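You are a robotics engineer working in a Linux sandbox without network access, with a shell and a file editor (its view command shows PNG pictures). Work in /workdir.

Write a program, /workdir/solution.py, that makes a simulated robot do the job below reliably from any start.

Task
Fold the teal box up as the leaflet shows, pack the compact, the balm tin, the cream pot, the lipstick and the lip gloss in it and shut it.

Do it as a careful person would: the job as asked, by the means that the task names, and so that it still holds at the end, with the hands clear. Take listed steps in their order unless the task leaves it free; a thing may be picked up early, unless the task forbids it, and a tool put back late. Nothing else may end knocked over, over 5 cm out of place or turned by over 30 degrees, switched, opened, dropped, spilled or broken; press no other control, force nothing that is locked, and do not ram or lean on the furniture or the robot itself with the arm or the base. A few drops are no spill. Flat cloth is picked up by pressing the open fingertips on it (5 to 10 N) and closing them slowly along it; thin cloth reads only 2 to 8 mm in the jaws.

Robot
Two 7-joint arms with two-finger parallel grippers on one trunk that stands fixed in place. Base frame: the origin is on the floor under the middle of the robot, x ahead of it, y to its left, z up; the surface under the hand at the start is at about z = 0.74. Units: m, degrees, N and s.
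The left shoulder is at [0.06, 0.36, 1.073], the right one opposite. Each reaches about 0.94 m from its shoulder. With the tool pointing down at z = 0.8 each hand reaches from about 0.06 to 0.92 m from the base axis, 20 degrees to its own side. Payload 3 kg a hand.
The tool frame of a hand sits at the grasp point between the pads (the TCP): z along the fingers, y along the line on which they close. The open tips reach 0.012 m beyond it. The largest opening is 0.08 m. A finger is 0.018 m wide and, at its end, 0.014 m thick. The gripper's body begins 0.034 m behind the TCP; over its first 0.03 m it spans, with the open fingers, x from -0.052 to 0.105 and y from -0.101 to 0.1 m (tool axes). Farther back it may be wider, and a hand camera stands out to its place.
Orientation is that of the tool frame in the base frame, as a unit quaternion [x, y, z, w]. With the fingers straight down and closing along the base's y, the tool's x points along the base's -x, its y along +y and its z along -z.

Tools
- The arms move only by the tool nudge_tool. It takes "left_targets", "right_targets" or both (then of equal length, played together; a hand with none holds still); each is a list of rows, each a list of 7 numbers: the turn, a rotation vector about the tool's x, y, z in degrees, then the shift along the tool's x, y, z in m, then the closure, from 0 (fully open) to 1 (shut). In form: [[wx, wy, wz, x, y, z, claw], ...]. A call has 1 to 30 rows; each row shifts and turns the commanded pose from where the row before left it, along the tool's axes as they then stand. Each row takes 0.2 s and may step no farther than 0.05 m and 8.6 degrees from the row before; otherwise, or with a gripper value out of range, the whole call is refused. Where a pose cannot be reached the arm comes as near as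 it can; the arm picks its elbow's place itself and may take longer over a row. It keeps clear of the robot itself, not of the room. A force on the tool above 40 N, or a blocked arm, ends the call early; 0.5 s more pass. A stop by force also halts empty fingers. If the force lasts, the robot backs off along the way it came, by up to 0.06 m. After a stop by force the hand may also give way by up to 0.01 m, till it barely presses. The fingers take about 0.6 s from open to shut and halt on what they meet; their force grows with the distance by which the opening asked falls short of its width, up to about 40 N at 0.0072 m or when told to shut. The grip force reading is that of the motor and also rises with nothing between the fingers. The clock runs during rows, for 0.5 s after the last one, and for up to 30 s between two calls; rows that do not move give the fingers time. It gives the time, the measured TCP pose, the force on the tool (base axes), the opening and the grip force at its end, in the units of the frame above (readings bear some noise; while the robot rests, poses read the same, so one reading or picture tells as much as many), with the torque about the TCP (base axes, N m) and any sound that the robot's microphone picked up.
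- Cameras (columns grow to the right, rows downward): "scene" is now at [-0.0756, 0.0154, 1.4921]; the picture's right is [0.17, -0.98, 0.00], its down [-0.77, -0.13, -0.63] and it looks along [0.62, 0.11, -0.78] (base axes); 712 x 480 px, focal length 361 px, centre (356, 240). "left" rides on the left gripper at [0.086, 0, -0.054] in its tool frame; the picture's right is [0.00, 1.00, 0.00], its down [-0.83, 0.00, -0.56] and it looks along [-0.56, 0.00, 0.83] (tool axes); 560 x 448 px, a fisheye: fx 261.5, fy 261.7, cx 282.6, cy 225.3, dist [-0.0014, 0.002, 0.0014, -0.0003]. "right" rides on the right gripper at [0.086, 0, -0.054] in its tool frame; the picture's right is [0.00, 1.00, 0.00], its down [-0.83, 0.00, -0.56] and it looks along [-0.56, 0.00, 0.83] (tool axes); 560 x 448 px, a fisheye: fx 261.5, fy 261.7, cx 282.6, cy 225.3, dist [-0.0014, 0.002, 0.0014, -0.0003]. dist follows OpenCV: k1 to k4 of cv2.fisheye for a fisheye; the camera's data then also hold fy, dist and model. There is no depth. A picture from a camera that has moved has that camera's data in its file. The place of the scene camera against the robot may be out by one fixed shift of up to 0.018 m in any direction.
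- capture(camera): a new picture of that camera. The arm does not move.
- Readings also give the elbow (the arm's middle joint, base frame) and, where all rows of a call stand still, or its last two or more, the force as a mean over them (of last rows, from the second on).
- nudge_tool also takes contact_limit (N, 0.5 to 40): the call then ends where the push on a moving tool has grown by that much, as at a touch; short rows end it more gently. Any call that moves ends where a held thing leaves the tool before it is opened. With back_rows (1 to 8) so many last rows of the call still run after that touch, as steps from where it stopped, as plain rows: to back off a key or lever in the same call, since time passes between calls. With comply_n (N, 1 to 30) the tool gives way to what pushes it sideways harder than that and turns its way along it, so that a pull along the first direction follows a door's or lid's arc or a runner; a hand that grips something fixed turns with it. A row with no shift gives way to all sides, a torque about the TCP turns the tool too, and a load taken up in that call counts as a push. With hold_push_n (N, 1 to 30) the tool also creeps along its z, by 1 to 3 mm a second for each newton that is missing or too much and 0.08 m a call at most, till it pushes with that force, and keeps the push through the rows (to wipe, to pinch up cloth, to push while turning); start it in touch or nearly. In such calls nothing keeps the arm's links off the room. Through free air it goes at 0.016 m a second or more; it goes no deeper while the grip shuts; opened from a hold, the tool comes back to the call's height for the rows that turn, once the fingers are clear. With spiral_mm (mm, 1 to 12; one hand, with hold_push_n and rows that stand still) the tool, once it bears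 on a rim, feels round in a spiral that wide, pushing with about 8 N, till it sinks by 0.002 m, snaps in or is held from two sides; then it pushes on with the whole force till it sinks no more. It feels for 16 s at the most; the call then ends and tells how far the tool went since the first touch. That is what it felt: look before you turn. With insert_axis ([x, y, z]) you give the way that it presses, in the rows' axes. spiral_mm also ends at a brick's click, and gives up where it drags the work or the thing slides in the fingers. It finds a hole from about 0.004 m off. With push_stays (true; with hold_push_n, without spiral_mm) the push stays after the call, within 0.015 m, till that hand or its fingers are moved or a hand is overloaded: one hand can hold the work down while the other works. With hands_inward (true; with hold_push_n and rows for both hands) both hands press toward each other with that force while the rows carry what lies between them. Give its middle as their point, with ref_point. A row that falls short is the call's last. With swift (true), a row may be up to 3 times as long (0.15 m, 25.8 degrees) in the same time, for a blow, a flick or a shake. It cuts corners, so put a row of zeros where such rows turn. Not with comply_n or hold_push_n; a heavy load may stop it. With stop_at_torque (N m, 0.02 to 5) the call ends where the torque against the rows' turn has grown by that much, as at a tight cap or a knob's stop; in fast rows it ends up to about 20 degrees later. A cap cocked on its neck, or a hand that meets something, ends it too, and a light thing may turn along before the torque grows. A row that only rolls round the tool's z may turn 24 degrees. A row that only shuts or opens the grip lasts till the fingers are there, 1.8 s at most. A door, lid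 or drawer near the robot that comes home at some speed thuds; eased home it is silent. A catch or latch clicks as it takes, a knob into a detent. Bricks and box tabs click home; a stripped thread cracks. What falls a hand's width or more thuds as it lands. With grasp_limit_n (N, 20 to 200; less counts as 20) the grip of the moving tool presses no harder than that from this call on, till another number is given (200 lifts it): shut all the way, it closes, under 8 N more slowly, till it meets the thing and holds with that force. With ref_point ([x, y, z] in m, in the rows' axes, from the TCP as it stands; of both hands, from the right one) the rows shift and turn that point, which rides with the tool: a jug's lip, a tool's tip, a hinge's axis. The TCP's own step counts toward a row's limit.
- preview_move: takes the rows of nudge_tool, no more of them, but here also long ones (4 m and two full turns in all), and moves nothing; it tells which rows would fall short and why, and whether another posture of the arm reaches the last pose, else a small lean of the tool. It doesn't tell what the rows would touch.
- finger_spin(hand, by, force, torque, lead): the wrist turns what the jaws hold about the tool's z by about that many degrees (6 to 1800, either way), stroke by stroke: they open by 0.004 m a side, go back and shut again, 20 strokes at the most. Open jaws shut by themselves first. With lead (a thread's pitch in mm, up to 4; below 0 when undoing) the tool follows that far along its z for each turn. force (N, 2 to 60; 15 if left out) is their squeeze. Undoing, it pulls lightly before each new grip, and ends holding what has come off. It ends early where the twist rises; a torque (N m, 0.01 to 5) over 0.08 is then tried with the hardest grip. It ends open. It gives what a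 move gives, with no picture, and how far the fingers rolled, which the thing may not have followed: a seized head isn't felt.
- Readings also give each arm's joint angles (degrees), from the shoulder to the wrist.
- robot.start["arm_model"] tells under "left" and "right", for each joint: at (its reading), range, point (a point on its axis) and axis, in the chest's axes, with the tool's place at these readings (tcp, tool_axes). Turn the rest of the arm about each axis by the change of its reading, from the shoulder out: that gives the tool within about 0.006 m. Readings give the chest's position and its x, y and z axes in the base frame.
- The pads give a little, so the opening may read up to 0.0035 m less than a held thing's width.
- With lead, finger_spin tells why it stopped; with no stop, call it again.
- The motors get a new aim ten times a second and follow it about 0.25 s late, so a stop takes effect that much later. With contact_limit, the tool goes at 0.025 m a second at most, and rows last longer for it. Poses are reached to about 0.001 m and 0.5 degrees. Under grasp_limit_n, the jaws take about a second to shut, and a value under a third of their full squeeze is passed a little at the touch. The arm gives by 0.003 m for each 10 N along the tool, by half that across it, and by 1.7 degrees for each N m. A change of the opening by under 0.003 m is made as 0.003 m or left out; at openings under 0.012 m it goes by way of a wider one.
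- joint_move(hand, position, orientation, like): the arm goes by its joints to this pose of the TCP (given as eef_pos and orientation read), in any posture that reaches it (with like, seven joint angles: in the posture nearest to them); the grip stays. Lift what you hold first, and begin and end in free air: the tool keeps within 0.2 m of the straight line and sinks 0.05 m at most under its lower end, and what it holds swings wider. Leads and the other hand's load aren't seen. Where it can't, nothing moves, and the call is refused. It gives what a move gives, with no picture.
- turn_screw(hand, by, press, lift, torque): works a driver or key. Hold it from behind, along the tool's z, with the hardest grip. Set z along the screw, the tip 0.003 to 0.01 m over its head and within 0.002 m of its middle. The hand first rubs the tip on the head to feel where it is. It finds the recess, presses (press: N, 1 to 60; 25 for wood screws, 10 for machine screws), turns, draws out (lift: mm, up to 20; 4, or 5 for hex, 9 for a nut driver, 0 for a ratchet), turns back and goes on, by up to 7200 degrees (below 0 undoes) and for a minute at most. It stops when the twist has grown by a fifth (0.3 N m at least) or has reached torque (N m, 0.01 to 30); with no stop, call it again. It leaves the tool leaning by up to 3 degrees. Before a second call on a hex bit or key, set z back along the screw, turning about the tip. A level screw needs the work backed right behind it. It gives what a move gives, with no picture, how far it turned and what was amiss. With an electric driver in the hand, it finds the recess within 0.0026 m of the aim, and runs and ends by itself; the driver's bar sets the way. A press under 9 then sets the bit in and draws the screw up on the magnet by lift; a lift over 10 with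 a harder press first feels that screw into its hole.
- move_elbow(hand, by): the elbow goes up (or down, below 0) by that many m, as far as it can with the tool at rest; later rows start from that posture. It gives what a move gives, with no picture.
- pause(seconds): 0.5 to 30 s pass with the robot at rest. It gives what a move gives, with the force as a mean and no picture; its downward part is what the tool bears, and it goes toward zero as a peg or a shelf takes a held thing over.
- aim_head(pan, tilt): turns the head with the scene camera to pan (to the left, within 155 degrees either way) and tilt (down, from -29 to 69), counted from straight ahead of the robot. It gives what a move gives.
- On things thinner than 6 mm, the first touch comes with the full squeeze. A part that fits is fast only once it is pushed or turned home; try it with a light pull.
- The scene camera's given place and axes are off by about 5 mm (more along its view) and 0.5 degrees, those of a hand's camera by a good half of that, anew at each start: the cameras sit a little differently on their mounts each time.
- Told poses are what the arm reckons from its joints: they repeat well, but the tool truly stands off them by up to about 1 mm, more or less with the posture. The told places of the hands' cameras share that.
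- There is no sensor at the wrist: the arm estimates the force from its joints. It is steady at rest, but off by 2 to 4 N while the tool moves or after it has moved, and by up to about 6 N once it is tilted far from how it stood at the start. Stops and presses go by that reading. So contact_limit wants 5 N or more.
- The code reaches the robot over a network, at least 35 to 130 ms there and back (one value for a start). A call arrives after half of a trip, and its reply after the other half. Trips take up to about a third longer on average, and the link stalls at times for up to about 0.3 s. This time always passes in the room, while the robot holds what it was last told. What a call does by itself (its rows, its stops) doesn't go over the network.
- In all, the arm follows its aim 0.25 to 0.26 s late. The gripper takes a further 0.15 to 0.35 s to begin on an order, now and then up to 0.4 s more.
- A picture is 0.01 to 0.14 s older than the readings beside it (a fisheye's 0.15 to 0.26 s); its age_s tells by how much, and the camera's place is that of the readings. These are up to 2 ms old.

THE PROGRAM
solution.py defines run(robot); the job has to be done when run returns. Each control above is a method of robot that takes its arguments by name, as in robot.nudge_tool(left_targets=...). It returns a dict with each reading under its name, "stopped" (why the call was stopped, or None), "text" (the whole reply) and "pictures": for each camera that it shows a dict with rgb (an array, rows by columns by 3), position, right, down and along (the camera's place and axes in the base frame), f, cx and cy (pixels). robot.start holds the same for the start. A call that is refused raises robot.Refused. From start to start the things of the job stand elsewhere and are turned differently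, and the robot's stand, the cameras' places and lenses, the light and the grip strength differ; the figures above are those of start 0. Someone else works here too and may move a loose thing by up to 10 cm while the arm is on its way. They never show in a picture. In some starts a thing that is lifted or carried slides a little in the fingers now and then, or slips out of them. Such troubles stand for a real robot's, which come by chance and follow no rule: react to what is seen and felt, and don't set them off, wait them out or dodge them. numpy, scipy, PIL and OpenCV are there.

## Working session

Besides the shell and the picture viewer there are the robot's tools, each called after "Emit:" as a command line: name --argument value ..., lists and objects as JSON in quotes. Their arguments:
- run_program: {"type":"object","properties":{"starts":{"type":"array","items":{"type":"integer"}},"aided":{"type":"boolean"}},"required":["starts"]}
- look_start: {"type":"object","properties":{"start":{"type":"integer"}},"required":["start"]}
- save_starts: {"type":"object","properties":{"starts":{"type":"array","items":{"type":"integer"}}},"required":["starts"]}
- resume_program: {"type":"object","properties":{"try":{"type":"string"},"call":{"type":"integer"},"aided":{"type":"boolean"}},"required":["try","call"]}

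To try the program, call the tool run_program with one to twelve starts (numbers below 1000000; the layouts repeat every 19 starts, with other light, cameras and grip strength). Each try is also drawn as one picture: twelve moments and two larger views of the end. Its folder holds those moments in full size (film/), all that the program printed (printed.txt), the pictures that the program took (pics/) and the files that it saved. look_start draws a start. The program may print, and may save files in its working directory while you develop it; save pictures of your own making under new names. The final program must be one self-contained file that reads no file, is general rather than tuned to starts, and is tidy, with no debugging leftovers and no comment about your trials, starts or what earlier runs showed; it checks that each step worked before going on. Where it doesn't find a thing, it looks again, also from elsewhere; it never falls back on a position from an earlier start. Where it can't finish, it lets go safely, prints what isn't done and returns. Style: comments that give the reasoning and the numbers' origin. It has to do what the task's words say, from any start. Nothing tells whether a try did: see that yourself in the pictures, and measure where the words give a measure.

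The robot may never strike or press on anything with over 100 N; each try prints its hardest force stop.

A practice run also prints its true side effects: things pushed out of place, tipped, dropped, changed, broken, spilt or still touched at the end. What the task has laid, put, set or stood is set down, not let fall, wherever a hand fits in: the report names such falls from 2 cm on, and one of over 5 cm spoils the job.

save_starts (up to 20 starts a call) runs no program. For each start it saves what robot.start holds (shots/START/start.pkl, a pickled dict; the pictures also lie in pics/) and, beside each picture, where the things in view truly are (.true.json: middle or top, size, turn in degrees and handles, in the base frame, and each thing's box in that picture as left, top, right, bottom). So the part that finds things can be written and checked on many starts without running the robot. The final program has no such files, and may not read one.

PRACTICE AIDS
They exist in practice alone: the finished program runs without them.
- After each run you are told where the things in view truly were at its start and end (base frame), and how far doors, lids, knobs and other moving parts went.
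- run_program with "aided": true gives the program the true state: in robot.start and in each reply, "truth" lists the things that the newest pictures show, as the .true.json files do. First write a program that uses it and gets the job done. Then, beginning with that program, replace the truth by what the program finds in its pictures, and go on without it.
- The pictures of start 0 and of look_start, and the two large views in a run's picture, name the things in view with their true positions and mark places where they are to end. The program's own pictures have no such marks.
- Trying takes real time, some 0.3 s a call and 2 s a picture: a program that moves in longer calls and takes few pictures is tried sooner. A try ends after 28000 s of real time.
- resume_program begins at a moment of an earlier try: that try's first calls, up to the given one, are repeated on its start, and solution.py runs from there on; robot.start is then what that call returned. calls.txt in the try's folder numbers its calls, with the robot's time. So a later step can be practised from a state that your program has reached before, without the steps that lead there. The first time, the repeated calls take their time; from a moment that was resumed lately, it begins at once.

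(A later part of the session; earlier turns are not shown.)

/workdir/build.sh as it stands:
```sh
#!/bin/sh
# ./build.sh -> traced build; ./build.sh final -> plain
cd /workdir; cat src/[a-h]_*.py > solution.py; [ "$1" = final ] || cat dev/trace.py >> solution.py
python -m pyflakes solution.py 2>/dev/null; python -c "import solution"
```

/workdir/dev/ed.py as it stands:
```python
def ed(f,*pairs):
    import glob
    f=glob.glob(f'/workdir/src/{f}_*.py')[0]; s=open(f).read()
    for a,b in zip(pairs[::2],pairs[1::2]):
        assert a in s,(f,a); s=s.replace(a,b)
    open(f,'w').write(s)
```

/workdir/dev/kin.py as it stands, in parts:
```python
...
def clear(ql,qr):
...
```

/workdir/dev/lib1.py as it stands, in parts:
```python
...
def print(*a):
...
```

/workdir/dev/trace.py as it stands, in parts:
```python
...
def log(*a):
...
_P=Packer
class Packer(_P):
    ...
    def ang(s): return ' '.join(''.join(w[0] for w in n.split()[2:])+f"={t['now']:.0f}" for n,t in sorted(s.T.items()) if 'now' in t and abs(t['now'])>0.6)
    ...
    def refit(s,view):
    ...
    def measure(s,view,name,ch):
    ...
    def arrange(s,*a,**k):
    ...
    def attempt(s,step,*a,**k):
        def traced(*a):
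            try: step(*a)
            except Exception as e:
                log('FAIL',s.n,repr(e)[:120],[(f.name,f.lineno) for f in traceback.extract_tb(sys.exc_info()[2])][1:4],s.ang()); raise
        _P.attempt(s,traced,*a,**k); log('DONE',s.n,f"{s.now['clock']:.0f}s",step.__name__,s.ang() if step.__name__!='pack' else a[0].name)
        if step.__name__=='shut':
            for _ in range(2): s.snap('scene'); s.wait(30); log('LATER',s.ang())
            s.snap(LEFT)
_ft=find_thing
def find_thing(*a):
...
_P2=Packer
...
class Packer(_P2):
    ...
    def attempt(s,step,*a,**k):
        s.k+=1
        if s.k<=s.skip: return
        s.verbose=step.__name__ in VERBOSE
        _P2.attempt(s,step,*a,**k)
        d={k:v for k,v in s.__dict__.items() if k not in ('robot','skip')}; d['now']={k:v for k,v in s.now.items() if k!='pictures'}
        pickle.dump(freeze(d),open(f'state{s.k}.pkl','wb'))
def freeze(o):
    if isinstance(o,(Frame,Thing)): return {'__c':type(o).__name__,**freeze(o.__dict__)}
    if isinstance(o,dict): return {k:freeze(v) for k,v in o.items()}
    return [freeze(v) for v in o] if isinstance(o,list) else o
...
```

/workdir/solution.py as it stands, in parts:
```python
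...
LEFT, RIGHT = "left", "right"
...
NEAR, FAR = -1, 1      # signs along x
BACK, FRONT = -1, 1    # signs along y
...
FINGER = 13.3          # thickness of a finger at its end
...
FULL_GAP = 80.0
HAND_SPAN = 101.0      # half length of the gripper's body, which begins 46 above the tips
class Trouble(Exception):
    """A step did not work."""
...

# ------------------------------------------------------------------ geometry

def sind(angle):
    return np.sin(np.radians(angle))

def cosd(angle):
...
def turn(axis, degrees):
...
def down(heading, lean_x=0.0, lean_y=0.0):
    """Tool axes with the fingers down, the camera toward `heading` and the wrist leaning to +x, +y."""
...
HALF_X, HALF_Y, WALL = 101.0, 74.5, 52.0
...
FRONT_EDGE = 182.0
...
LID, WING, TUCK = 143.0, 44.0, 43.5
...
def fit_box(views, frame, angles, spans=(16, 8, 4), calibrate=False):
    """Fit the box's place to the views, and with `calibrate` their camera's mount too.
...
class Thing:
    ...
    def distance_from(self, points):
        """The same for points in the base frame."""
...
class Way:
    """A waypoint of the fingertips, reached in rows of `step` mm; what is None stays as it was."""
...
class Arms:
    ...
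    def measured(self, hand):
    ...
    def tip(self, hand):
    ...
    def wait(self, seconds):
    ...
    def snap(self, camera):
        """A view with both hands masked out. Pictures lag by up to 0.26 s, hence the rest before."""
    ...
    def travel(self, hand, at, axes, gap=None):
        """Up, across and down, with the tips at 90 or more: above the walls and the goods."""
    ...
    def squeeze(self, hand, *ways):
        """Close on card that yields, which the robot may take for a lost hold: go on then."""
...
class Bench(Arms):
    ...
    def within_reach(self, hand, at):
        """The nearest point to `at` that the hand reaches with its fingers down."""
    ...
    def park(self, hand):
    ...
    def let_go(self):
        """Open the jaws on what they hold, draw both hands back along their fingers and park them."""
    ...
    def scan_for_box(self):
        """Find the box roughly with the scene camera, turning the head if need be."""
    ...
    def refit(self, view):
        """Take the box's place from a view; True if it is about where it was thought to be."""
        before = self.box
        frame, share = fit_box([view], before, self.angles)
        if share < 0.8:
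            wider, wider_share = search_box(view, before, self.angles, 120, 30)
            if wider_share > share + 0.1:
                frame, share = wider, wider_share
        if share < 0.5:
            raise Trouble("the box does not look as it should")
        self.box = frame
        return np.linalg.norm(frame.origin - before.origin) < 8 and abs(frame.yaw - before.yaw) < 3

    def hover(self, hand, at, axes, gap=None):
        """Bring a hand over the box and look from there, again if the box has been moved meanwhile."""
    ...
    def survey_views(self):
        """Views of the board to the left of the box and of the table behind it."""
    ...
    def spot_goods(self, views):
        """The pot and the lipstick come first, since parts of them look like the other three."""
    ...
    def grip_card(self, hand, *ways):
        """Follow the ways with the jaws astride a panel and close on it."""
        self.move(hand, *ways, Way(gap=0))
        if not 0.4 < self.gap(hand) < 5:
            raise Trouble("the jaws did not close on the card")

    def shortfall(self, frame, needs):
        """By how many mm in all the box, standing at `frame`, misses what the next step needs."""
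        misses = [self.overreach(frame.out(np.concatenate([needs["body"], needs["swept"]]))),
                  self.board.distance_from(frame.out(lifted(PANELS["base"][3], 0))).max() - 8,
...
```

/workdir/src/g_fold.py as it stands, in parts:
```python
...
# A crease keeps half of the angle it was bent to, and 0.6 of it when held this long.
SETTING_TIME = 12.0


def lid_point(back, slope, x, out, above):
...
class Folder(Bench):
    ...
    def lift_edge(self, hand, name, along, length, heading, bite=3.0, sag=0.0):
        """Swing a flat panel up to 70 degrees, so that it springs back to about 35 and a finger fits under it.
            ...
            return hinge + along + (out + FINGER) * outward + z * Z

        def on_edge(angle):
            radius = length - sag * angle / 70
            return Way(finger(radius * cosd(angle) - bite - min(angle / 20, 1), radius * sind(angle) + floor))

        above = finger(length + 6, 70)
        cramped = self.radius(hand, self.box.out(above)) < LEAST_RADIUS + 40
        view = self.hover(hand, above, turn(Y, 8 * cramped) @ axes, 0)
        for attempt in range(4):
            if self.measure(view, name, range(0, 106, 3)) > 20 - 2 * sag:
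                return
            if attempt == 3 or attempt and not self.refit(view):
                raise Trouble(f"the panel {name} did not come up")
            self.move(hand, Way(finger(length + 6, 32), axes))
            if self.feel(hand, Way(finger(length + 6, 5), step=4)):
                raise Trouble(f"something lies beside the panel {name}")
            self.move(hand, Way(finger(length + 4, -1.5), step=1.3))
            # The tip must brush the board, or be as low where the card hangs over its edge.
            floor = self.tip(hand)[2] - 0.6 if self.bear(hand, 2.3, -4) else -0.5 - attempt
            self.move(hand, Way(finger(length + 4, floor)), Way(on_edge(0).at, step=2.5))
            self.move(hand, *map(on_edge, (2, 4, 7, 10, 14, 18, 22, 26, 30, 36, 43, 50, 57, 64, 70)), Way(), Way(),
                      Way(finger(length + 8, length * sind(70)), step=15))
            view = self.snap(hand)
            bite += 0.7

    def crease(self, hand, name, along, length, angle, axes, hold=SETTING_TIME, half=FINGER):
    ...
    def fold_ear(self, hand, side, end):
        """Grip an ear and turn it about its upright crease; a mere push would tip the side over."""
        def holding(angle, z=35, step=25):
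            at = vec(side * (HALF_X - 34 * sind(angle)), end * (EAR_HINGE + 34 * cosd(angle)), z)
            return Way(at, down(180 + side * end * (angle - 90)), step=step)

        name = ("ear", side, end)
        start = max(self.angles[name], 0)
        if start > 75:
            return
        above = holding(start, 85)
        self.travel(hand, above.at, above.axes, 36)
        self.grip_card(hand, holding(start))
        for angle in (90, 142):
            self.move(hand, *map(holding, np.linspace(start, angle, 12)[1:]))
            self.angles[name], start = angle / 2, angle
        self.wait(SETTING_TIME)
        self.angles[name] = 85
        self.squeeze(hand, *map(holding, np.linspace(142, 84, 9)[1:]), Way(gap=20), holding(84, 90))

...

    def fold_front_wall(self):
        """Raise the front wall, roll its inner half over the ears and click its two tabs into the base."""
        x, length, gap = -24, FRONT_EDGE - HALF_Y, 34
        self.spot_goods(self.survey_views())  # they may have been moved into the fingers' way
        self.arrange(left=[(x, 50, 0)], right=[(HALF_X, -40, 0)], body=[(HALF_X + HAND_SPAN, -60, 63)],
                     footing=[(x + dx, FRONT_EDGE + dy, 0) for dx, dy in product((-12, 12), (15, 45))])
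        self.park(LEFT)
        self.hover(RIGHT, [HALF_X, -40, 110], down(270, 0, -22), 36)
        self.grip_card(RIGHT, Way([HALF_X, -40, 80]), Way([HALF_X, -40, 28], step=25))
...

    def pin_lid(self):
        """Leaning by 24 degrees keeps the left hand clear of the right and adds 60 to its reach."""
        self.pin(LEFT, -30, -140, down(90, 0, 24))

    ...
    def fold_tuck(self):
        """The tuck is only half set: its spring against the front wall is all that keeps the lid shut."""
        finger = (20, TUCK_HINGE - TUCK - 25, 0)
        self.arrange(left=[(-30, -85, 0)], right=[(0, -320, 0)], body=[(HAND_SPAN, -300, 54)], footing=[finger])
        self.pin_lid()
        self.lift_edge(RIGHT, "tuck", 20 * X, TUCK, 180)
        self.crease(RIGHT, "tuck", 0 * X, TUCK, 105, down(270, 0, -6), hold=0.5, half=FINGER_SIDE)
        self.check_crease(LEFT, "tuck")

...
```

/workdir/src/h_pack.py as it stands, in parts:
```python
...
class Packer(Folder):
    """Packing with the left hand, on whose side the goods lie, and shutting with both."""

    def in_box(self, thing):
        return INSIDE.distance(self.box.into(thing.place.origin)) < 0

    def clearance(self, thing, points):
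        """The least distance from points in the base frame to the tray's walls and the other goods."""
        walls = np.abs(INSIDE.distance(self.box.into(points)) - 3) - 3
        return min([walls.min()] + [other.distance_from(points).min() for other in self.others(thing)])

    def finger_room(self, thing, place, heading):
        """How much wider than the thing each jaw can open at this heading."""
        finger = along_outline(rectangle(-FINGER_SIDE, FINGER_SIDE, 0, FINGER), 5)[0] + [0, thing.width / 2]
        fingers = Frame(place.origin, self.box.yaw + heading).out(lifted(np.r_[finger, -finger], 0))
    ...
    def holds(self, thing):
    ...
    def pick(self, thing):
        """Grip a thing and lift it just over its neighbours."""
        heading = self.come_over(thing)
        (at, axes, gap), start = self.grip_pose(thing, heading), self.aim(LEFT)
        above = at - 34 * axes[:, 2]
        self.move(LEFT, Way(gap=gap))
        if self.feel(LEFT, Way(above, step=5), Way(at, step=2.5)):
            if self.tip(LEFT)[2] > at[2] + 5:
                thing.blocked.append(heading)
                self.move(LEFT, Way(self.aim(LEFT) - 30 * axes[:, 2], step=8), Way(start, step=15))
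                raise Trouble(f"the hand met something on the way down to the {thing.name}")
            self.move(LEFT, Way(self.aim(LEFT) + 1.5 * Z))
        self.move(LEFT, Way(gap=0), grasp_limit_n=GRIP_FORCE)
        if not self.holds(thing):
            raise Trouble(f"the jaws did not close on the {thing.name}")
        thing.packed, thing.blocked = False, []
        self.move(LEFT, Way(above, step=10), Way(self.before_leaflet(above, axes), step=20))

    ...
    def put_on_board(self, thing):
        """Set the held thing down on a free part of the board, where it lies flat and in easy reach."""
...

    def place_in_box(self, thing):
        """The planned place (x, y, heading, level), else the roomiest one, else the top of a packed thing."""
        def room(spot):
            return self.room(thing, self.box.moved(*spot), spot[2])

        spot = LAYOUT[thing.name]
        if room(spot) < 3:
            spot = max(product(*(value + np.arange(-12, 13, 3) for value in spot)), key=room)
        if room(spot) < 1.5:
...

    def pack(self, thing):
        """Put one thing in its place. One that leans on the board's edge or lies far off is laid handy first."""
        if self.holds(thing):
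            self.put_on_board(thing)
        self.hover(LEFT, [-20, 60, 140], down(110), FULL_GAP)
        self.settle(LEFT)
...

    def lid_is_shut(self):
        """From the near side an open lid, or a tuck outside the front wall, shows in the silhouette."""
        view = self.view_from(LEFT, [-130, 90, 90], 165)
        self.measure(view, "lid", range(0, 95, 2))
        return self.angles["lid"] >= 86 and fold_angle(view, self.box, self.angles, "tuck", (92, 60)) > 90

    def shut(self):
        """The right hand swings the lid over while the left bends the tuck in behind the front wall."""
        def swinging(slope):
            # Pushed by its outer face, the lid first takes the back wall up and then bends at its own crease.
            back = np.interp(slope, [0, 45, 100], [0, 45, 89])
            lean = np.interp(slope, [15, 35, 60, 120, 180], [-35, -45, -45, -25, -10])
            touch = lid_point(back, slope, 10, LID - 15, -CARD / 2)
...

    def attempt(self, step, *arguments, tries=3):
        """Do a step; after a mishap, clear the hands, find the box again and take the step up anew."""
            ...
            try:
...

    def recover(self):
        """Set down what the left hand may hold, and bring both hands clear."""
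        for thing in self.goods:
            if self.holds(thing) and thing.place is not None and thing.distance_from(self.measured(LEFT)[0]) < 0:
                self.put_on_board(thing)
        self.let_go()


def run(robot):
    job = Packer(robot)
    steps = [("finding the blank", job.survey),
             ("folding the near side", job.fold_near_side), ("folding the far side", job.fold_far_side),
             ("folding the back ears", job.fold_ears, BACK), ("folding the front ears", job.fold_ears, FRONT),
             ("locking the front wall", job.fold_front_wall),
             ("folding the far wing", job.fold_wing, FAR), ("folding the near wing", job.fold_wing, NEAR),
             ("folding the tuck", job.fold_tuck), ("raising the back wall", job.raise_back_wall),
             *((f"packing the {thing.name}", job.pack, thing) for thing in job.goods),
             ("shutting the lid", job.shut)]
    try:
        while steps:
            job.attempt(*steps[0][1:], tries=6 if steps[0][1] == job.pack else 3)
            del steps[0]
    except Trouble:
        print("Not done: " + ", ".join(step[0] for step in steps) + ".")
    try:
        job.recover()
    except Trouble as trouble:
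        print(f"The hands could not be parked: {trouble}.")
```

```bash
cd /workdir && python - <<'E'
exec(open('dev/ed.py').read())
ed('a','''

# ------------------------------------------------------------------ geometry''','''

class Lost(Trouble):
    """The box is not seen where it should be."""


# ------------------------------------------------------------------ geometry''')
ed('f','raise Trouble("the box does not look as it should")','raise Lost("the box does not look as it should")',
'''        self.move(hand, *ways, Way(gap=0))
        if not 0.4 < self.gap(hand) < 5:
            raise Trouble("the jaws did not close on the card")
''','''        self.move(hand, *ways, Way(gap=0))
        self.check_card(hand)

    def check_card(self, hand):
        if not 0.4 < self.gap(hand) < 5:
            raise Trouble("the card is not between the jaws")
''')
ed('g','''        view = self.hover(hand, above, turn(Y, 8 * cramped) @ axes, 0)
        for attempt in range(4):
            if self.measure(view, name, range(0, 106, 3)) > 20 - 2 * sag:
                return
            if attempt == 3 or attempt and not self.refit(view):
                raise Trouble(f"the panel {name} did not come up")
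''','''        self.travel(hand, above, turn(Y, 6 * cramped) @ axes, 0)
        for attempt in range(5):
            view = self.snap(hand)
            if not self.refit(view):
                raise Trouble("the box has shifted under the holding hand")
            if self.measure(view, name, range(0, 106, 3)) > 20 - 2 * sag:
                return
            if attempt == 4:
                raise Trouble(f"the panel {name} did not come up")
''','''            view = self.snap(hand)
            bite += 0.7
''','''            bite += 0.7
''','self.tip(hand)[2] - 0.6 if','self.tip(hand)[2] - 0.5 if',
'''20 * X, TUCK, 180)''','''20 * X, TUCK, 180, bite=3.7)''',
'''        self.wait(SETTING_TIME)
        self.angles[name] = 85''','''        self.wait(SETTING_TIME)
        self.check_card(hand)
        self.angles[name] = 85''')
s=open('src/g_fold.py').read()
a=s.index('    def fold_front_wall('); b=s.index('    def pin_lid(')
s=s[:a]+'''    def roll_front_wall(self, x):
        """The leading finger pushes the wall up against the ears, rides over its top and takes the inner half down."""
        def leading_finger(out, z, step=6):
            return Way([x, HALF_Y + 0.5 + out + FINGER + ROLLING_GAP / 2, z], step=step)

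        self.lift_edge(LEFT, "front", x * X, FRONT_EDGE - HALF_Y, 180, bite=2.5, sag=4)
        self.travel(LEFT, leading_finger(118, 100).at, down(180), ROLLING_GAP)
        self.angles.update(front=50, rim=50, inner=30)  # about where it springs back to, should it get away
        # The finger keeps about 12 from the panel's edge, which turns about the base and then about the rim.
        arc = ((97, 37), (86, 53), (72, 68), (58, 78), (42, 86), (25, 90), (5, 91), (-12, 89), (-27, 82),
               (-36, 70), (-39, 62), (-41, 55), (-42, 48, 3), (-44, 40, 3))
        self.move(LEFT, leading_finger(110, 30, 15), *(leading_finger(*point) for point in arc))

    def regain_front_wall(self, x):
        """Catch a wall that has sprung half open: the hand leans, so that only its outer finger meets it."""
        self.travel(LEFT, [x, HALF_Y + 115, 100], down(180, 0, 30), 46)
        self.move(LEFT, Way([x, HALF_Y + 115, 47.5], step=15), Way([x, HALF_Y - 18, 47.5], step=6),
                  *(Way([x, HALF_Y + 2 - 23 * cosd(lean), 36 + 23 * sind(lean)], down(180, 0, lean))
                    for lean in range(27, -1, -3)))

    def lock_front_wall(self, x):
        """With the jaws astride the doubled wall, click its two tabs into the base."""
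        for gap in (ROLLING_GAP, 26, 18):  # the outer finger stays at the wall's face
            self.squeeze(LEFT, Way([x, HALF_Y + 2.5 - gap / 2, 12], gap=gap, step=2.5), Way(), Way())
        # The tabs drop into their slots when the wall is pinched to its thickness and the palm,
        # 46 above the tips, presses on its rim. Tabs that stick on the base need a harder pinch.
        for gap in (6.5, 5, 3.5, 2, 0):
            self.squeeze(LEFT, Way([x, 70, 12], gap=13, step=2), Way(), Way())
            self.squeeze(LEFT, Way([x, 73, 12], gap=gap, step=2), Way(), Way())
            for z in (10, 8, 6, 4, 2):
                self.squeeze(LEFT, Way([x, 73, z], step=1), Way())
                if self.clicks >= 2:
                    return self.squeeze(LEFT, Way([x, 73, z + 2]), Way(gap=30), Way([x, 72, 70]))
        raise Trouble("the front wall's tabs did not click home")

    def fold_front_wall(self):
        """The right hand holds the far side while the left rolls the front wall over the ears and locks it."""
        x = -24  # off the middle, to keep the hands apart
        self.spot_goods(self.survey_views())  # they may have been moved into the fingers' way
        self.arrange(left=[(x, 50, 0)], right=[(HALF_X, -40, 0)], body=[(HALF_X + HAND_SPAN, -60, 63)],
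                     footing=[(x + dx, FRONT_EDGE + dy, 0) for dx, dy in product((-12, 12), (15, 45))])
        self.park(LEFT)
        self.hover(RIGHT, [HALF_X, -40, 110], down(270, 0, -22), 36)
        self.grip_card(RIGHT, Way([HALF_X, -40, 80]), Way([HALF_X, -40, 28], step=25))
        if "rim" in self.angles:
            self.regain_front_wall(x)
        else:
            self.roll_front_wall(x)
        self.lock_front_wall(x)
        self.angles.update(front=90, rim=90, inner=90)
        self.let_go()

'''+s[b:]
s=s.replace('''SETTING_TIME = 12.0
''','''SETTING_TIME = 12.0
ROLLING_GAP = 34.0     # the jaws then stand astride the front wall with its inner half 45 degrees down
''')
open('src/g_fold.py','w').write(s)
s=open('src/h_pack.py').read()
a=s.index('    def lid_is_shut('); b=s.index('    def shut(')
s=s[:a]+'''    def lid_is_shut(self):
        """Seen from behind, the lid's free edge stands against the bare board. Only a tuck that is in holds it down."""
        self.travel(RIGHT, self.within_reach(RIGHT, [10, -130, 150]), down(270, 0, -12), FULL_GAP)
        view = self.snap(RIGHT)
        self.park(RIGHT)
        # The box may have slid a little under the two hands.
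        frame, share = fit_box([view], self.box, self.angles)
        if share > 0.8:
            self.box = frame
        return self.measure(view, "lid", range(94, 0, -2)) >= 86

'''+s[b:]
a=s.index('    def attempt(')
s=s[:a]+'''    def recover(self):
        """Set down what the left hand may hold, and bring both hands clear."""
        for thing in self.goods:
            if self.holds(thing) and thing.place is not None and thing.distance_from(self.measured(LEFT)[0]) < 0:
                self.put_on_board(thing)
        self.let_go()

    def attempt(self, step, *arguments, tries=4):
        """Do a step; after a mishap, clear the hands and take it up anew. Tells whether it got done."""
        trouble = None
        for _ in range(tries):
            try:
                if trouble is not None:
                    self.recover()
                if isinstance(trouble, Lost):
                    self.scan_for_box()
                step(*arguments)
                return True
            except Trouble as mishap:
                print(f"Mishap: {mishap}.")
                trouble = mishap
        return False

    def work(self, undone):
        """The whole job. Each step that has worked is struck off the list `undone`."""
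        folding = {"finding the blank": (self.survey,),
                   "folding the near side": (self.fold_near_side,),
                   "folding the far side": (self.fold_far_side,),
                   "folding the back ears": (self.fold_ears, BACK),
                   "folding the front ears": (self.fold_ears, FRONT),
                   "locking the front wall": (self.fold_front_wall,),
                   "folding the far wing": (self.fold_wing, FAR),
                   "folding the near wing": (self.fold_wing, NEAR),
                   "folding the tuck": (self.fold_tuck,),
                   "raising the back wall": (self.raise_back_wall,)}
        packing = {f"packing the {thing.name}": (self.pack, thing) for thing in self.goods}
        undone += [*folding, *packing, "shutting the lid"]
        for name, step in folding.items():
            if not self.attempt(*step):
                return
            undone.remove(name)
        # A thing that fails gets another turn after the others, which may have been in its way.
        for name in 2 * list(packing):
            if name in undone and self.attempt(*packing[name]):
                undone.remove(name)
        if len(undone) == 1 and self.attempt(self.shut):
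            undone.clear()


def run(robot):
    job, undone = Packer(robot), []
    try:
        job.work(undone)
    finally:
        if not job.attempt(job.recover):
            undone.append("parking the hands")
        print("Not done: " + ", ".join(undone) + "." if undone else "The box is folded, packed and shut.")
'''
open('src/h_pack.py','w').write(s)
ed('h','''        if self.holds(thing):
            self.put_on_board(thing)
        self.hover(''','''        self.empty_hand()
        self.hover(''',
'''        """Set down what the left hand may hold, and bring both hands clear."""
        for thing in self.goods:
            if self.holds(thing) and thing.place is not None and thing.distance_from(self.measured(LEFT)[0]) < 0:
                self.put_on_board(thing)
''','''        self.empty_hand()
''',
'''    def place_in_box(self''','''    def empty_hand(self):
        """Set down what the left hand may still hold after a mishap."""
        if self.carried is not None and self.holds(self.carried):
            self.put_on_board(self.carried)
        self.carried = None

    def place_in_box(self''',
'''        thing.packed, thing.blocked = False, []
''','''        self.carried, thing.packed, thing.blocked = thing, False, []
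''',
'''and shutting with both."""
''','''and shutting with both."""

    def __init__(self, robot):
        super().__init__(robot)
        self.carried = None
''')
s=open('dev/trace.py').read()
s=s.replace("_P.attempt(s,traced,*a,**k); log('DONE',","ok=_P.attempt(s,traced,*a,**k); log('DONE' if ok else 'GAVEUP',")
s=s.replace("""        if step.__name__=='shut':
            for _ in range(2): s.snap('scene'); s.wait(30); log('LATER',s.ang())
            s.snap(LEFT)
""","        return ok\n")
s=s.replace("if s.k<=s.skip: return\n","if s.k<=s.skip: return True\n").replace("        _P2.attempt(s,step,*a,**k)\n","        ok=_P2.attempt(s,step,*a,**k)\n").replace("'wb'))\ndef freeze","'wb')); return ok\ndef freeze")
open('dev/trace.py','w').write(s)
E
./build.sh; cat >> solution.py <<'E'
_P3=Packer
class Packer(_P3):
    inj=0
    def call(s,name,**k):
        r=_P3.call(s,name,**k); st=[f.name for f in traceback.extract_stack()]
        return r
    def move(s,hand,*ways,**o):
        st=[f.name for f in traceback.extract_stack()]
        if s.inj==0 and st[-2]=='roll_front_wall': s.inj=1; _P3.move(s,hand,*ways[:8]); raise Trouble('test: front only')
        if s.inj==1 and st[-2]=='regain_front_wall': s.inj=2; _P3.move(s,hand,*ways); raise Trouble('test: rolled')
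        if s.inj==2 and 'lock_front_wall' in st and ways[0].gap==6.5: s.inj=3; s.wait(5); raise Trouble('test: pinched')
        if s.inj==3 and 'lock_front_wall' in st and ways[0].gap==6.5: ways[0].gap=9.5
        if s.inj==3 and st[-2]=='shut' and hand==LEFT and len(ways)>8: s.inj=4; raise Trouble('test: lid half')
        return _P3.move(s,hand,*ways,**o)
E
grep DONE runs/044_start5/log.txt | cut -c1-30 | head -5
```

```text
DONE 45 77s survey 
DONE 72 135s fold_near_side rb
DONE 105 204s fold_far_side lb
DONE 135 290s fold_ears lbe=84
DONE 157 360s fold_ears lbe=84
```

```bash
cd /workdir && ls && cat build.sh && wc -l src/*.py && tail -n 70 solution.py
```

```text
__pycache__
build.sh
dev
m.png
m2.png
pics
runs
shots
show.py
solution.py
src
start0
#!/bin/sh
# ./build.sh -> traced build; ./build.sh final -> plain
cd /workdir; cat src/[a-h]_*.py > solution.py; [ "$1" = final ] || cat dev/trace.py >> solution.py
python -m pyflakes solution.py 2>/dev/null; python -c "import solution"
  104 src/a_base.py
   48 src/b_blank.py
  151 src/c_vision.py
  158 src/d_things.py
  155 src/e_arms.py
  229 src/f_bench.py
  245 src/g_fold.py
  318 src/h_pack.py
 1408 total
        r=_P.bear(s,h,g,l); log(f'  {s.n} bear',h[0],r,r1(s.tip(h)[2]),r1(s.aim(h)[2]),r1(s.now[h+'_wrist_force'][2])); return r
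    def calibrate(s,h,st):
        v=_P.calibrate(s,h,st); log('  cal',h,r1(s.mounts[h]),r1(s.box.origin),s.err('teal box',s.box)); return v
    def arrange(s,*a,**k):
        b=s.box; _P.arrange(s,*a,**k)
        if b is not s.box: log('  drag to',r1(s.box.origin[:2]),r1((s.box.origin-s.board.place.origin)[:2]))
    def spot_thing(s,t,views,area,ext):
        r=_P.spot_thing(s,t,views,area,ext); log(f'  {s.n} spot',t.name,r,f'{LAST[0]:.2f}',r1(s.box.into(LAST[1].origin)),s.err(t.name,LAST[1]))
        b=s.T.get(t.name)
        if not r or b and np.linalg.norm((LAST[1].origin-1000*np.array(b['centre']))[:2])>4:
            pickle.dump(([(v.picture,v.mount,v.clear>0) for v in views],freeze([t,s.board,area,s.goods]),ext,b),open(f'spot{s.n}_{t.name[-3:]}.pkl','wb'))
        return r
    def attempt(s,step,*a,**k):
        def traced(*a):
            try: step(*a)
            except Exception as e:
                log('FAIL',s.n,repr(e)[:120],[(f.name,f.lineno) for f in traceback.extract_tb(sys.exc_info()[2])][1:4],s.ang()); raise
        ok=_P.attempt(s,traced,*a,**k); log('DONE' if ok else 'GAVEUP',s.n,f"{s.now['clock']:.0f}s",step.__name__,s.ang() if step.__name__!='pack' else a[0].name)
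        return ok
_ft=find_thing
def find_thing(*a):
    global LAST
    LAST=_ft(*a); return LAST
_P2=Packer
VERBOSE=('fold_front_wall','shut')
class Packer(_P2):
    k=0; skip=0; verbose=False
    def __init__(s,robot):
        if robot.start['clock']==0: return _P2.__init__(s,robot)
        import glob
        S=[pickle.load(open(f,'rb')) for f in glob.glob('/workdir/runs/*/state*.pkl')]
        b=min(S,key=lambda d:abs(d['now']['clock']-robot.start['clock'])/1e4+sum(np.abs(np.array(d['now'][k])-robot.start[k]).sum() for k in ('left_eef_pos','right_eef_pos')))
        s.__dict__.update(thaw(b)); s.robot=robot; s.skip=s.k; s.k=0
    def call(s,name,**k):
        r=_P2.call(s,name,**k)
        if name in('nudge_tool','joint_move'):
            h=k.get('hand') or (LEFT if 'left_targets' in k else RIGHT); A=s.ang().split()
            log('    ~',s.n,h[0],r1(s.tip(h)),r1(s.gap(h)),np.round(s.now[h+'_wrist_force']).astype(int).tolist(),'q',*np.round(s.now[h+'_joint angles'][:3]).astype(int),' '.join(a for a in A if a not in getattr(s,'A',[]))); s.A=A
        return r
    def attempt(s,step,*a,**k):
        s.k+=1
        if s.k<=s.skip: return True
        s.verbose=step.__name__ in VERBOSE
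        ok=_P2.attempt(s,step,*a,**k)
        d={k:v for k,v in s.__dict__.items() if k not in ('robot','skip')}; d['now']={k:v for k,v in s.now.items() if k!='pictures'}
        pickle.dump(freeze(d),open(f'state{s.k}.pkl','wb')); return ok
def freeze(o):
    if isinstance(o,(Frame,Thing)): return {'__c':type(o).__name__,**freeze(o.__dict__)}
    if isinstance(o,dict): return {k:freeze(v) for k,v in o.items()}
    return [freeze(v) for v in o] if isinstance(o,list) else o
def thaw(o):
    if isinstance(o,dict):
        d={k:thaw(v) for k,v in o.items()}
        if '__c' not in d: return d
        r=object.__new__(globals()[d.pop('__c')]); r.__dict__.update(d); return r
    return [thaw(v) for v in o] if isinstance(o,list) else o
_P3=Packer
class Packer(_P3):
    inj=0
    def call(s,name,**k):
        r=_P3.call(s,name,**k); st=[f.name for f in traceback.extract_stack()]
        return r
    def move(s,hand,*ways,**o):
        st=[f.name for f in traceback.extract_stack()]
        if s.inj==0 and st[-2]=='roll_front_wall': s.inj=1; _P3.move(s,hand,*ways[:8]); raise Trouble('test: front only')
        if s.inj==1 and st[-2]=='regain_front_wall': s.inj=2; _P3.move(s,hand,*ways); raise Trouble('test: rolled')
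        if s.inj==2 and 'lock_front_wall' in st and ways[0].gap==6.5: s.inj=3; s.wait(5); raise Trouble('test: pinched')
        if s.inj==3 and 'lock_front_wall' in st and ways[0].gap==6.5: ways[0].gap=9.5
        if s.inj==3 and st[-2]=='shut' and hand==LEFT and len(ways)>8: s.inj=4; raise Trouble('test: lid half')
        return _P3.move(s,hand,*ways,**o)
```

```bash
cd /workdir && cat src/g_fold.py
```

```text
# ------------------------------------------------------------------- folding

# A crease keeps half of the angle it was bent to, and 0.6 of it when held this long.
SETTING_TIME = 12.0
ROLLING_GAP = 34.0     # the jaws then stand astride the front wall with its inner half 45 degrees down


def lid_point(back, slope, x, out, above):
    """A point `out` from the lid's hinge and `above` its inner face; both angles count from lying flat."""
    return vec(x, -HALF_Y - (WALL - 0.5) * cosd(back) - out * cosd(slope) + above * sind(slope),
               CARD / 2 + (WALL - 0.5) * sind(back) + out * sind(slope) + above * cosd(slope))


class Folder(Bench):
    """The leaflet's folding steps."""

    def lift_edge(self, hand, name, along, length, heading, bite=3.0, sag=0.0):
        """Swing a flat panel up to 70 degrees, so that it springs back to about 35 and a finger fits under it.

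        Card this thin can't be pinched off the board. The back of a finger is pressed `bite` mm
        against its edge and carries it up by friction. `sag` allows for creases within the panel.
        """
        _, hinge, outward, _ = PANELS[name]
        # Leaning in puts the finger on its corner; lying flat, its end would chatter on the board.
        axes = down(heading, *(-6 * outward[:2]))

        def finger(out, z):
            return hinge + along + (out + FINGER) * outward + z * Z

        def on_edge(angle):
            radius = length - sag * angle / 70
            return Way(finger(radius * cosd(angle) - bite - min(angle / 20, 1), radius * sind(angle) + floor))

        above = finger(length + 6, 70)
        cramped = self.radius(hand, self.box.out(above)) < LEAST_RADIUS + 40
        self.travel(hand, above, turn(Y, 6 * cramped) @ axes, 0)
        for attempt in range(5):
            view = self.snap(hand)
            if not self.refit(view):
                raise Trouble("the box has shifted under the holding hand")
            if self.measure(view, name, range(0, 106, 3)) > 20 - 2 * sag:
                return
            if attempt == 4:
                raise Trouble(f"the panel {name} did not come up")
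            self.move(hand, Way(finger(length + 6, 32), axes))
            if self.feel(hand, Way(finger(length + 6, 5), step=4)):
                raise Trouble(f"something lies beside the panel {name}")
            self.move(hand, Way(finger(length + 4, -1.5), step=1.3))
            # The tip must brush the board, or be as low where the card hangs over its edge.
            floor = self.tip(hand)[2] - 0.5 if self.bear(hand, 2.3, -4) else -0.5 - attempt
            self.move(hand, Way(finger(length + 4, floor)), Way(on_edge(0).at, step=2.5))
            self.move(hand, *map(on_edge, (2, 4, 7, 10, 14, 18, 22, 26, 30, 36, 43, 50, 57, 64, 70)), Way(), Way(),
                      Way(finger(length + 8, length * sind(70)), step=15))
            bite += 0.7

    def crease(self, hand, name, along, length, angle, axes, hold=SETTING_TIME, half=FINGER):
        """Push a lifted panel over to `angle` with the shut fingers, `half` thick, and let it spring back."""
        _, hinge, outward, _ = PANELS[name]

        def finger(out, z):
            return hinge + along + (out + half) * outward + z * Z

        def pushing(angle):
            if angle < 90:  # the panel's edge rides on the finger's back; later the tip bears on its face
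                return Way(finger(length * cosd(angle) - np.interp(angle, [60, 90], [2, -CARD / 2]),
                                  length * sind(angle) - 9))
            return Way(finger((length - 10) * cosd(angle) + CARD / 2 * sind(angle),
                              (length - 10) * sind(angle) + CARD / 2 * (1 - cosd(angle))))

        start = np.clip(self.angles[name] - 15, 20, 68)
        self.move(hand, Way(axes=axes), Way(pushing(start).at + 13 * outward, step=12),
                  *map(pushing, np.linspace(start, angle, 20)))
        self.wait(hold)
        self.angles[name] = angle * (0.6 if hold == SETTING_TIME else 0.5)
        self.move(hand, *map(pushing, np.linspace(angle, 68, 8)[1:]))
        self.park(hand)

    def check_crease(self, holder, name):
        """The holding hand lets go and looks: from over the blank the panel's top edge shows against the board."""
        rest = self.angles[name]
        self.move(holder, Way(self.aim(holder) + 15 * Z, step=5), Way(lifted(self.aim(holder)[:2], 120)))
        view = self.snap(holder)
        self.refit(view)
        if self.measure(view, name, np.arange(20, rest + 8, 2)) < rest - 12:
            raise Trouble(f"the crease of the panel {name} did not set")
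        self.angles[name] = min(self.angles[name], rest - 1)
        self.park(holder)

    def crease_side(self, hand, side, axes):
        self.crease(hand, ("side", side), -50 * side * Y, WALL, 150, axes)
        # Bent that far, a side presses its ears on the flat walls, which splays them a little.
        self.angles.update({("ear", side, end): -11 for end in (BACK, FRONT)})

    def fold_near_side(self):
        self.pin(RIGHT, 65, -50, down(270, 0, -20))
        self.lift_edge(LEFT, ("side", NEAR), 50 * Y, WALL, 90)
        self.crease_side(LEFT, NEAR, down(90, 3, 12))
        self.check_crease(RIGHT, ("side", NEAR))

    def fold_far_side(self):
        finger = HALF_X + WALL + 6 + FINGER
        self.arrange(left=[(-30, 112, 0)], right=[(finger, -50, 0)], body=[(finger + HAND_SPAN, -50, 46)])
        self.pin(LEFT, -30, 112, down(180, 3), FULL_GAP)
        self.lift_edge(RIGHT, ("side", FAR), -50 * Y, WALL, 270)
        self.crease_side(RIGHT, FAR, down(270, -3, -12))
        self.check_crease(LEFT, ("side", FAR))

    def fold_ear(self, hand, side, end):
        """Grip an ear and turn it about its upright crease; a mere push would tip the side over."""
        def holding(angle, z=35, step=25):
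            at = vec(side * (HALF_X - 34 * sind(angle)), end * (EAR_HINGE + 34 * cosd(angle)), z)
            return Way(at, down(180 + side * end * (angle - 90)), step=step)

        name = ("ear", side, end)
        start = max(self.angles[name], 0)
        if start > 75:
            return
        above = holding(start, 85)
        self.travel(hand, above.at, above.axes, 36)
        self.grip_card(hand, holding(start))
        for angle in (90, 142):
            self.move(hand, *map(holding, np.linspace(start, angle, 12)[1:]))
            self.angles[name], start = angle / 2, angle
        self.wait(SETTING_TIME)
        self.check_card(hand)
        self.angles[name] = 85
        self.squeeze(hand, *map(holding, np.linspace(142, 84, 9)[1:]), Way(gap=20), holding(84, 90))

    def fold_ears(self, end):
        """Each hand folds the ears at its own end while the other holds the far end of the blank."""
        out = EAR_HINGE + 34
        self.arrange(left=[(HALF_X, out, 0), (75, 45, 0)], right=[(-HALF_X, -out, 0), (-80, -45, 0)],
                     body=[(HALF_X + HAND_SPAN, 0, 81)])
        worker, holder = (RIGHT, LEFT) if end == BACK else (LEFT, RIGHT)
        if end == BACK:
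            self.pin(holder, 0, 165, down(90, 0, 10))
        else:
            self.pin(holder, 0, -200, down(270, 0, -10))
        for side in (FAR, NEAR):
            self.fold_ear(worker, side, end)
        self.park(worker)
        self.unpin(holder)

    def roll_front_wall(self, x):
        """The leading finger pushes the wall up against the ears, rides over its top and takes the inner half down."""
        def leading_finger(out, z, step=6):
            return Way([x, HALF_Y + 0.5 + out + FINGER + ROLLING_GAP / 2, z], step=step)

        self.lift_edge(LEFT, "front", x * X, FRONT_EDGE - HALF_Y, 180, bite=2.5, sag=4)
        self.travel(LEFT, leading_finger(118, 100).at, down(180), ROLLING_GAP)
        self.angles.update(front=50, rim=50, inner=30)  # about where it springs back to, should it get away
        # The finger keeps about 12 from the panel's edge, which turns about the base and then about the rim.
        arc = ((97, 37), (86, 53), (72, 68), (58, 78), (42, 86), (25, 90), (5, 91), (-12, 89), (-27, 82),
               (-36, 70), (-39, 62), (-41, 55), (-42, 48, 3), (-44, 40, 3))
        self.move(LEFT, leading_finger(110, 30, 15), *(leading_finger(*point) for point in arc))

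    def regain_front_wall(self, x):
        """Catch a wall that has sprung half open: the hand leans, so that only its outer finger meets it."""
        self.travel(LEFT, [x, HALF_Y + 115, 100], down(180, 0, 30), 46)
        self.move(LEFT, Way([x, HALF_Y + 115, 47.5], step=15), Way([x, HALF_Y - 18, 47.5], step=6),
                  *(Way([x, HALF_Y + 2 - 23 * cosd(lean), 36 + 23 * sind(lean)], down(180, 0, lean))
                    for lean in range(27, -1, -3)))

    def lock_front_wall(self, x):
        """With the jaws astride the doubled wall, click its two tabs into the base."""
        for gap in (ROLLING_GAP, 26, 18):  # the outer finger stays at the wall's face
            self.squeeze(LEFT, Way([x, HALF_Y + 2.5 - gap / 2, 12], gap=gap, step=2.5), Way(), Way())
        # The tabs drop into their slots when the wall is pinched to its thickness and the palm,
        # 46 above the tips, presses on its rim. Tabs that stick on the base need a harder pinch.
        for gap in (6.5, 5, 3.5, 2, 0):
            self.squeeze(LEFT, Way([x, 70, 12], gap=13, step=2), Way(), Way())
            self.squeeze(LEFT, Way([x, 73, 12], gap=gap, step=2), Way(), Way())
            for z in (10, 8, 6, 4, 2):
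                self.squeeze(LEFT, Way([x, 73, z], step=1), Way())
                if self.clicks >= 2:
                    return self.squeeze(LEFT, Way([x, 73, z + 2]), Way(gap=30), Way([x, 72, 70]))
        raise Trouble("the front wall's tabs did not click home")

    def fold_front_wall(self):
        """The right hand holds the far side while the left rolls the front wall over the ears and locks it."""
        x = -24  # off the middle, to keep the hands apart
        self.spot_goods(self.survey_views())  # they may have been moved into the fingers' way
        self.arrange(left=[(x, 50, 0)], right=[(HALF_X, -40, 0)], body=[(HALF_X + HAND_SPAN, -60, 63)],
                     footing=[(x + dx, FRONT_EDGE + dy, 0) for dx, dy in product((-12, 12), (15, 45))])
        self.park(LEFT)
        self.hover(RIGHT, [HALF_X, -40, 110], down(270, 0, -22), 36)
        self.grip_card(RIGHT, Way([HALF_X, -40, 80]), Way([HALF_X, -40, 28], step=25))
        if "rim" in self.angles:
            self.regain_front_wall(x)
        else:
            self.roll_front_wall(x)
        self.lock_front_wall(x)
        self.angles.update(front=90, rim=90, inner=90)
        self.let_go()

    def pin_lid(self):
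        """Leaning by 24 degrees keeps the left hand clear of the right and adds 60 to its reach."""
        self.pin(LEFT, -30, -140, down(90, 0, 24))

    def fold_wing(self, side):
        """The wings are set at about 100 degrees, so that they go inside the sides by themselves."""
        finger = (side * (LID_HALF + WING + 6 + FINGER), -228, 0)
        self.arrange(left=[(-30, -85, 0)], right=[finger], body=[(max(finger[0], -30) + HAND_SPAN, -228, 46)],
                     footing=[(side * (LID_HALF + WING + 12), -228, 0), (20, TUCK_HINGE - TUCK - 25, 0)])
        self.pin_lid()
        self.lift_edge(RIGHT, ("wing", side), -228 * Y, WING, 270)
        self.crease(RIGHT, ("wing", side), -225 * Y, WING, 168, down(270, -3 * side, -12))
        self.check_crease(LEFT, ("wing", side))

    def fold_tuck(self):
        """The tuck is only half set: its spring against the front wall is all that keeps the lid shut."""
        finger = (20, TUCK_HINGE - TUCK - 25, 0)
        self.arrange(left=[(-30, -85, 0)], right=[(0, -320, 0)], body=[(HAND_SPAN, -300, 54)], footing=[finger])
        self.pin_lid()
        self.lift_edge(RIGHT, "tuck", 20 * X, TUCK, 180, bite=3.7)
        self.crease(RIGHT, "tuck", 0 * X, TUCK, 105, down(270, 0, -6), hold=0.5, half=FINGER_SIDE)
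        self.check_crease(LEFT, "tuck")

    def raise_back_wall(self):
        """Stand the back wall up by the far wing. The lid's weight takes it back to about 33 degrees."""
        def holding(back, slope):
            axes = turn(X, -slope) @ turn(Y, -11) @ down(270, 0, -35)  # the wing leans in by 11
            return Way(lid_point(back, slope, 92, 80, 27), axes, step=12)

        if not any(thing.packed for thing in self.goods):
            self.arrange(left=[(55, -38, 0)], right=[(10, -300, 0), (10, -150, 0)],
                         body=[(92 + HAND_SPAN, -206, 55)], homeward=True)
        self.pin_front_wall()
        path = [(back, np.interp(back, [0, 30, 88], [0, 30, 70]))
                for back in np.linspace(self.angles.get("back", 0), 88, 10)]
        first, last = holding(*path[0]), holding(40, 38)
        self.travel(RIGHT, first.at - 80 * first.axes[:, 2], first.axes, 36)
        self.grip_card(RIGHT, first)
        self.move(RIGHT, *(holding(*point) for point in path[1:]))
        self.angles["back"] = 33
        self.wait(8)
        self.move(RIGHT, holding(76, 62), holding(64, 54), holding(52, 46), last, Way(gap=36),
                  Way(last.at - 70 * last.axes[:, 2]))
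        self.park(RIGHT)
        self.unpin(LEFT)
        if self.measure(self.snap("scene"), "back", range(0, 61, 2)) < 20:
            raise Trouble("the back wall fell flat again")
        self.measure(self.view_from(LEFT, [-20, 60, 160], 110), "back", range(20, 61))
```

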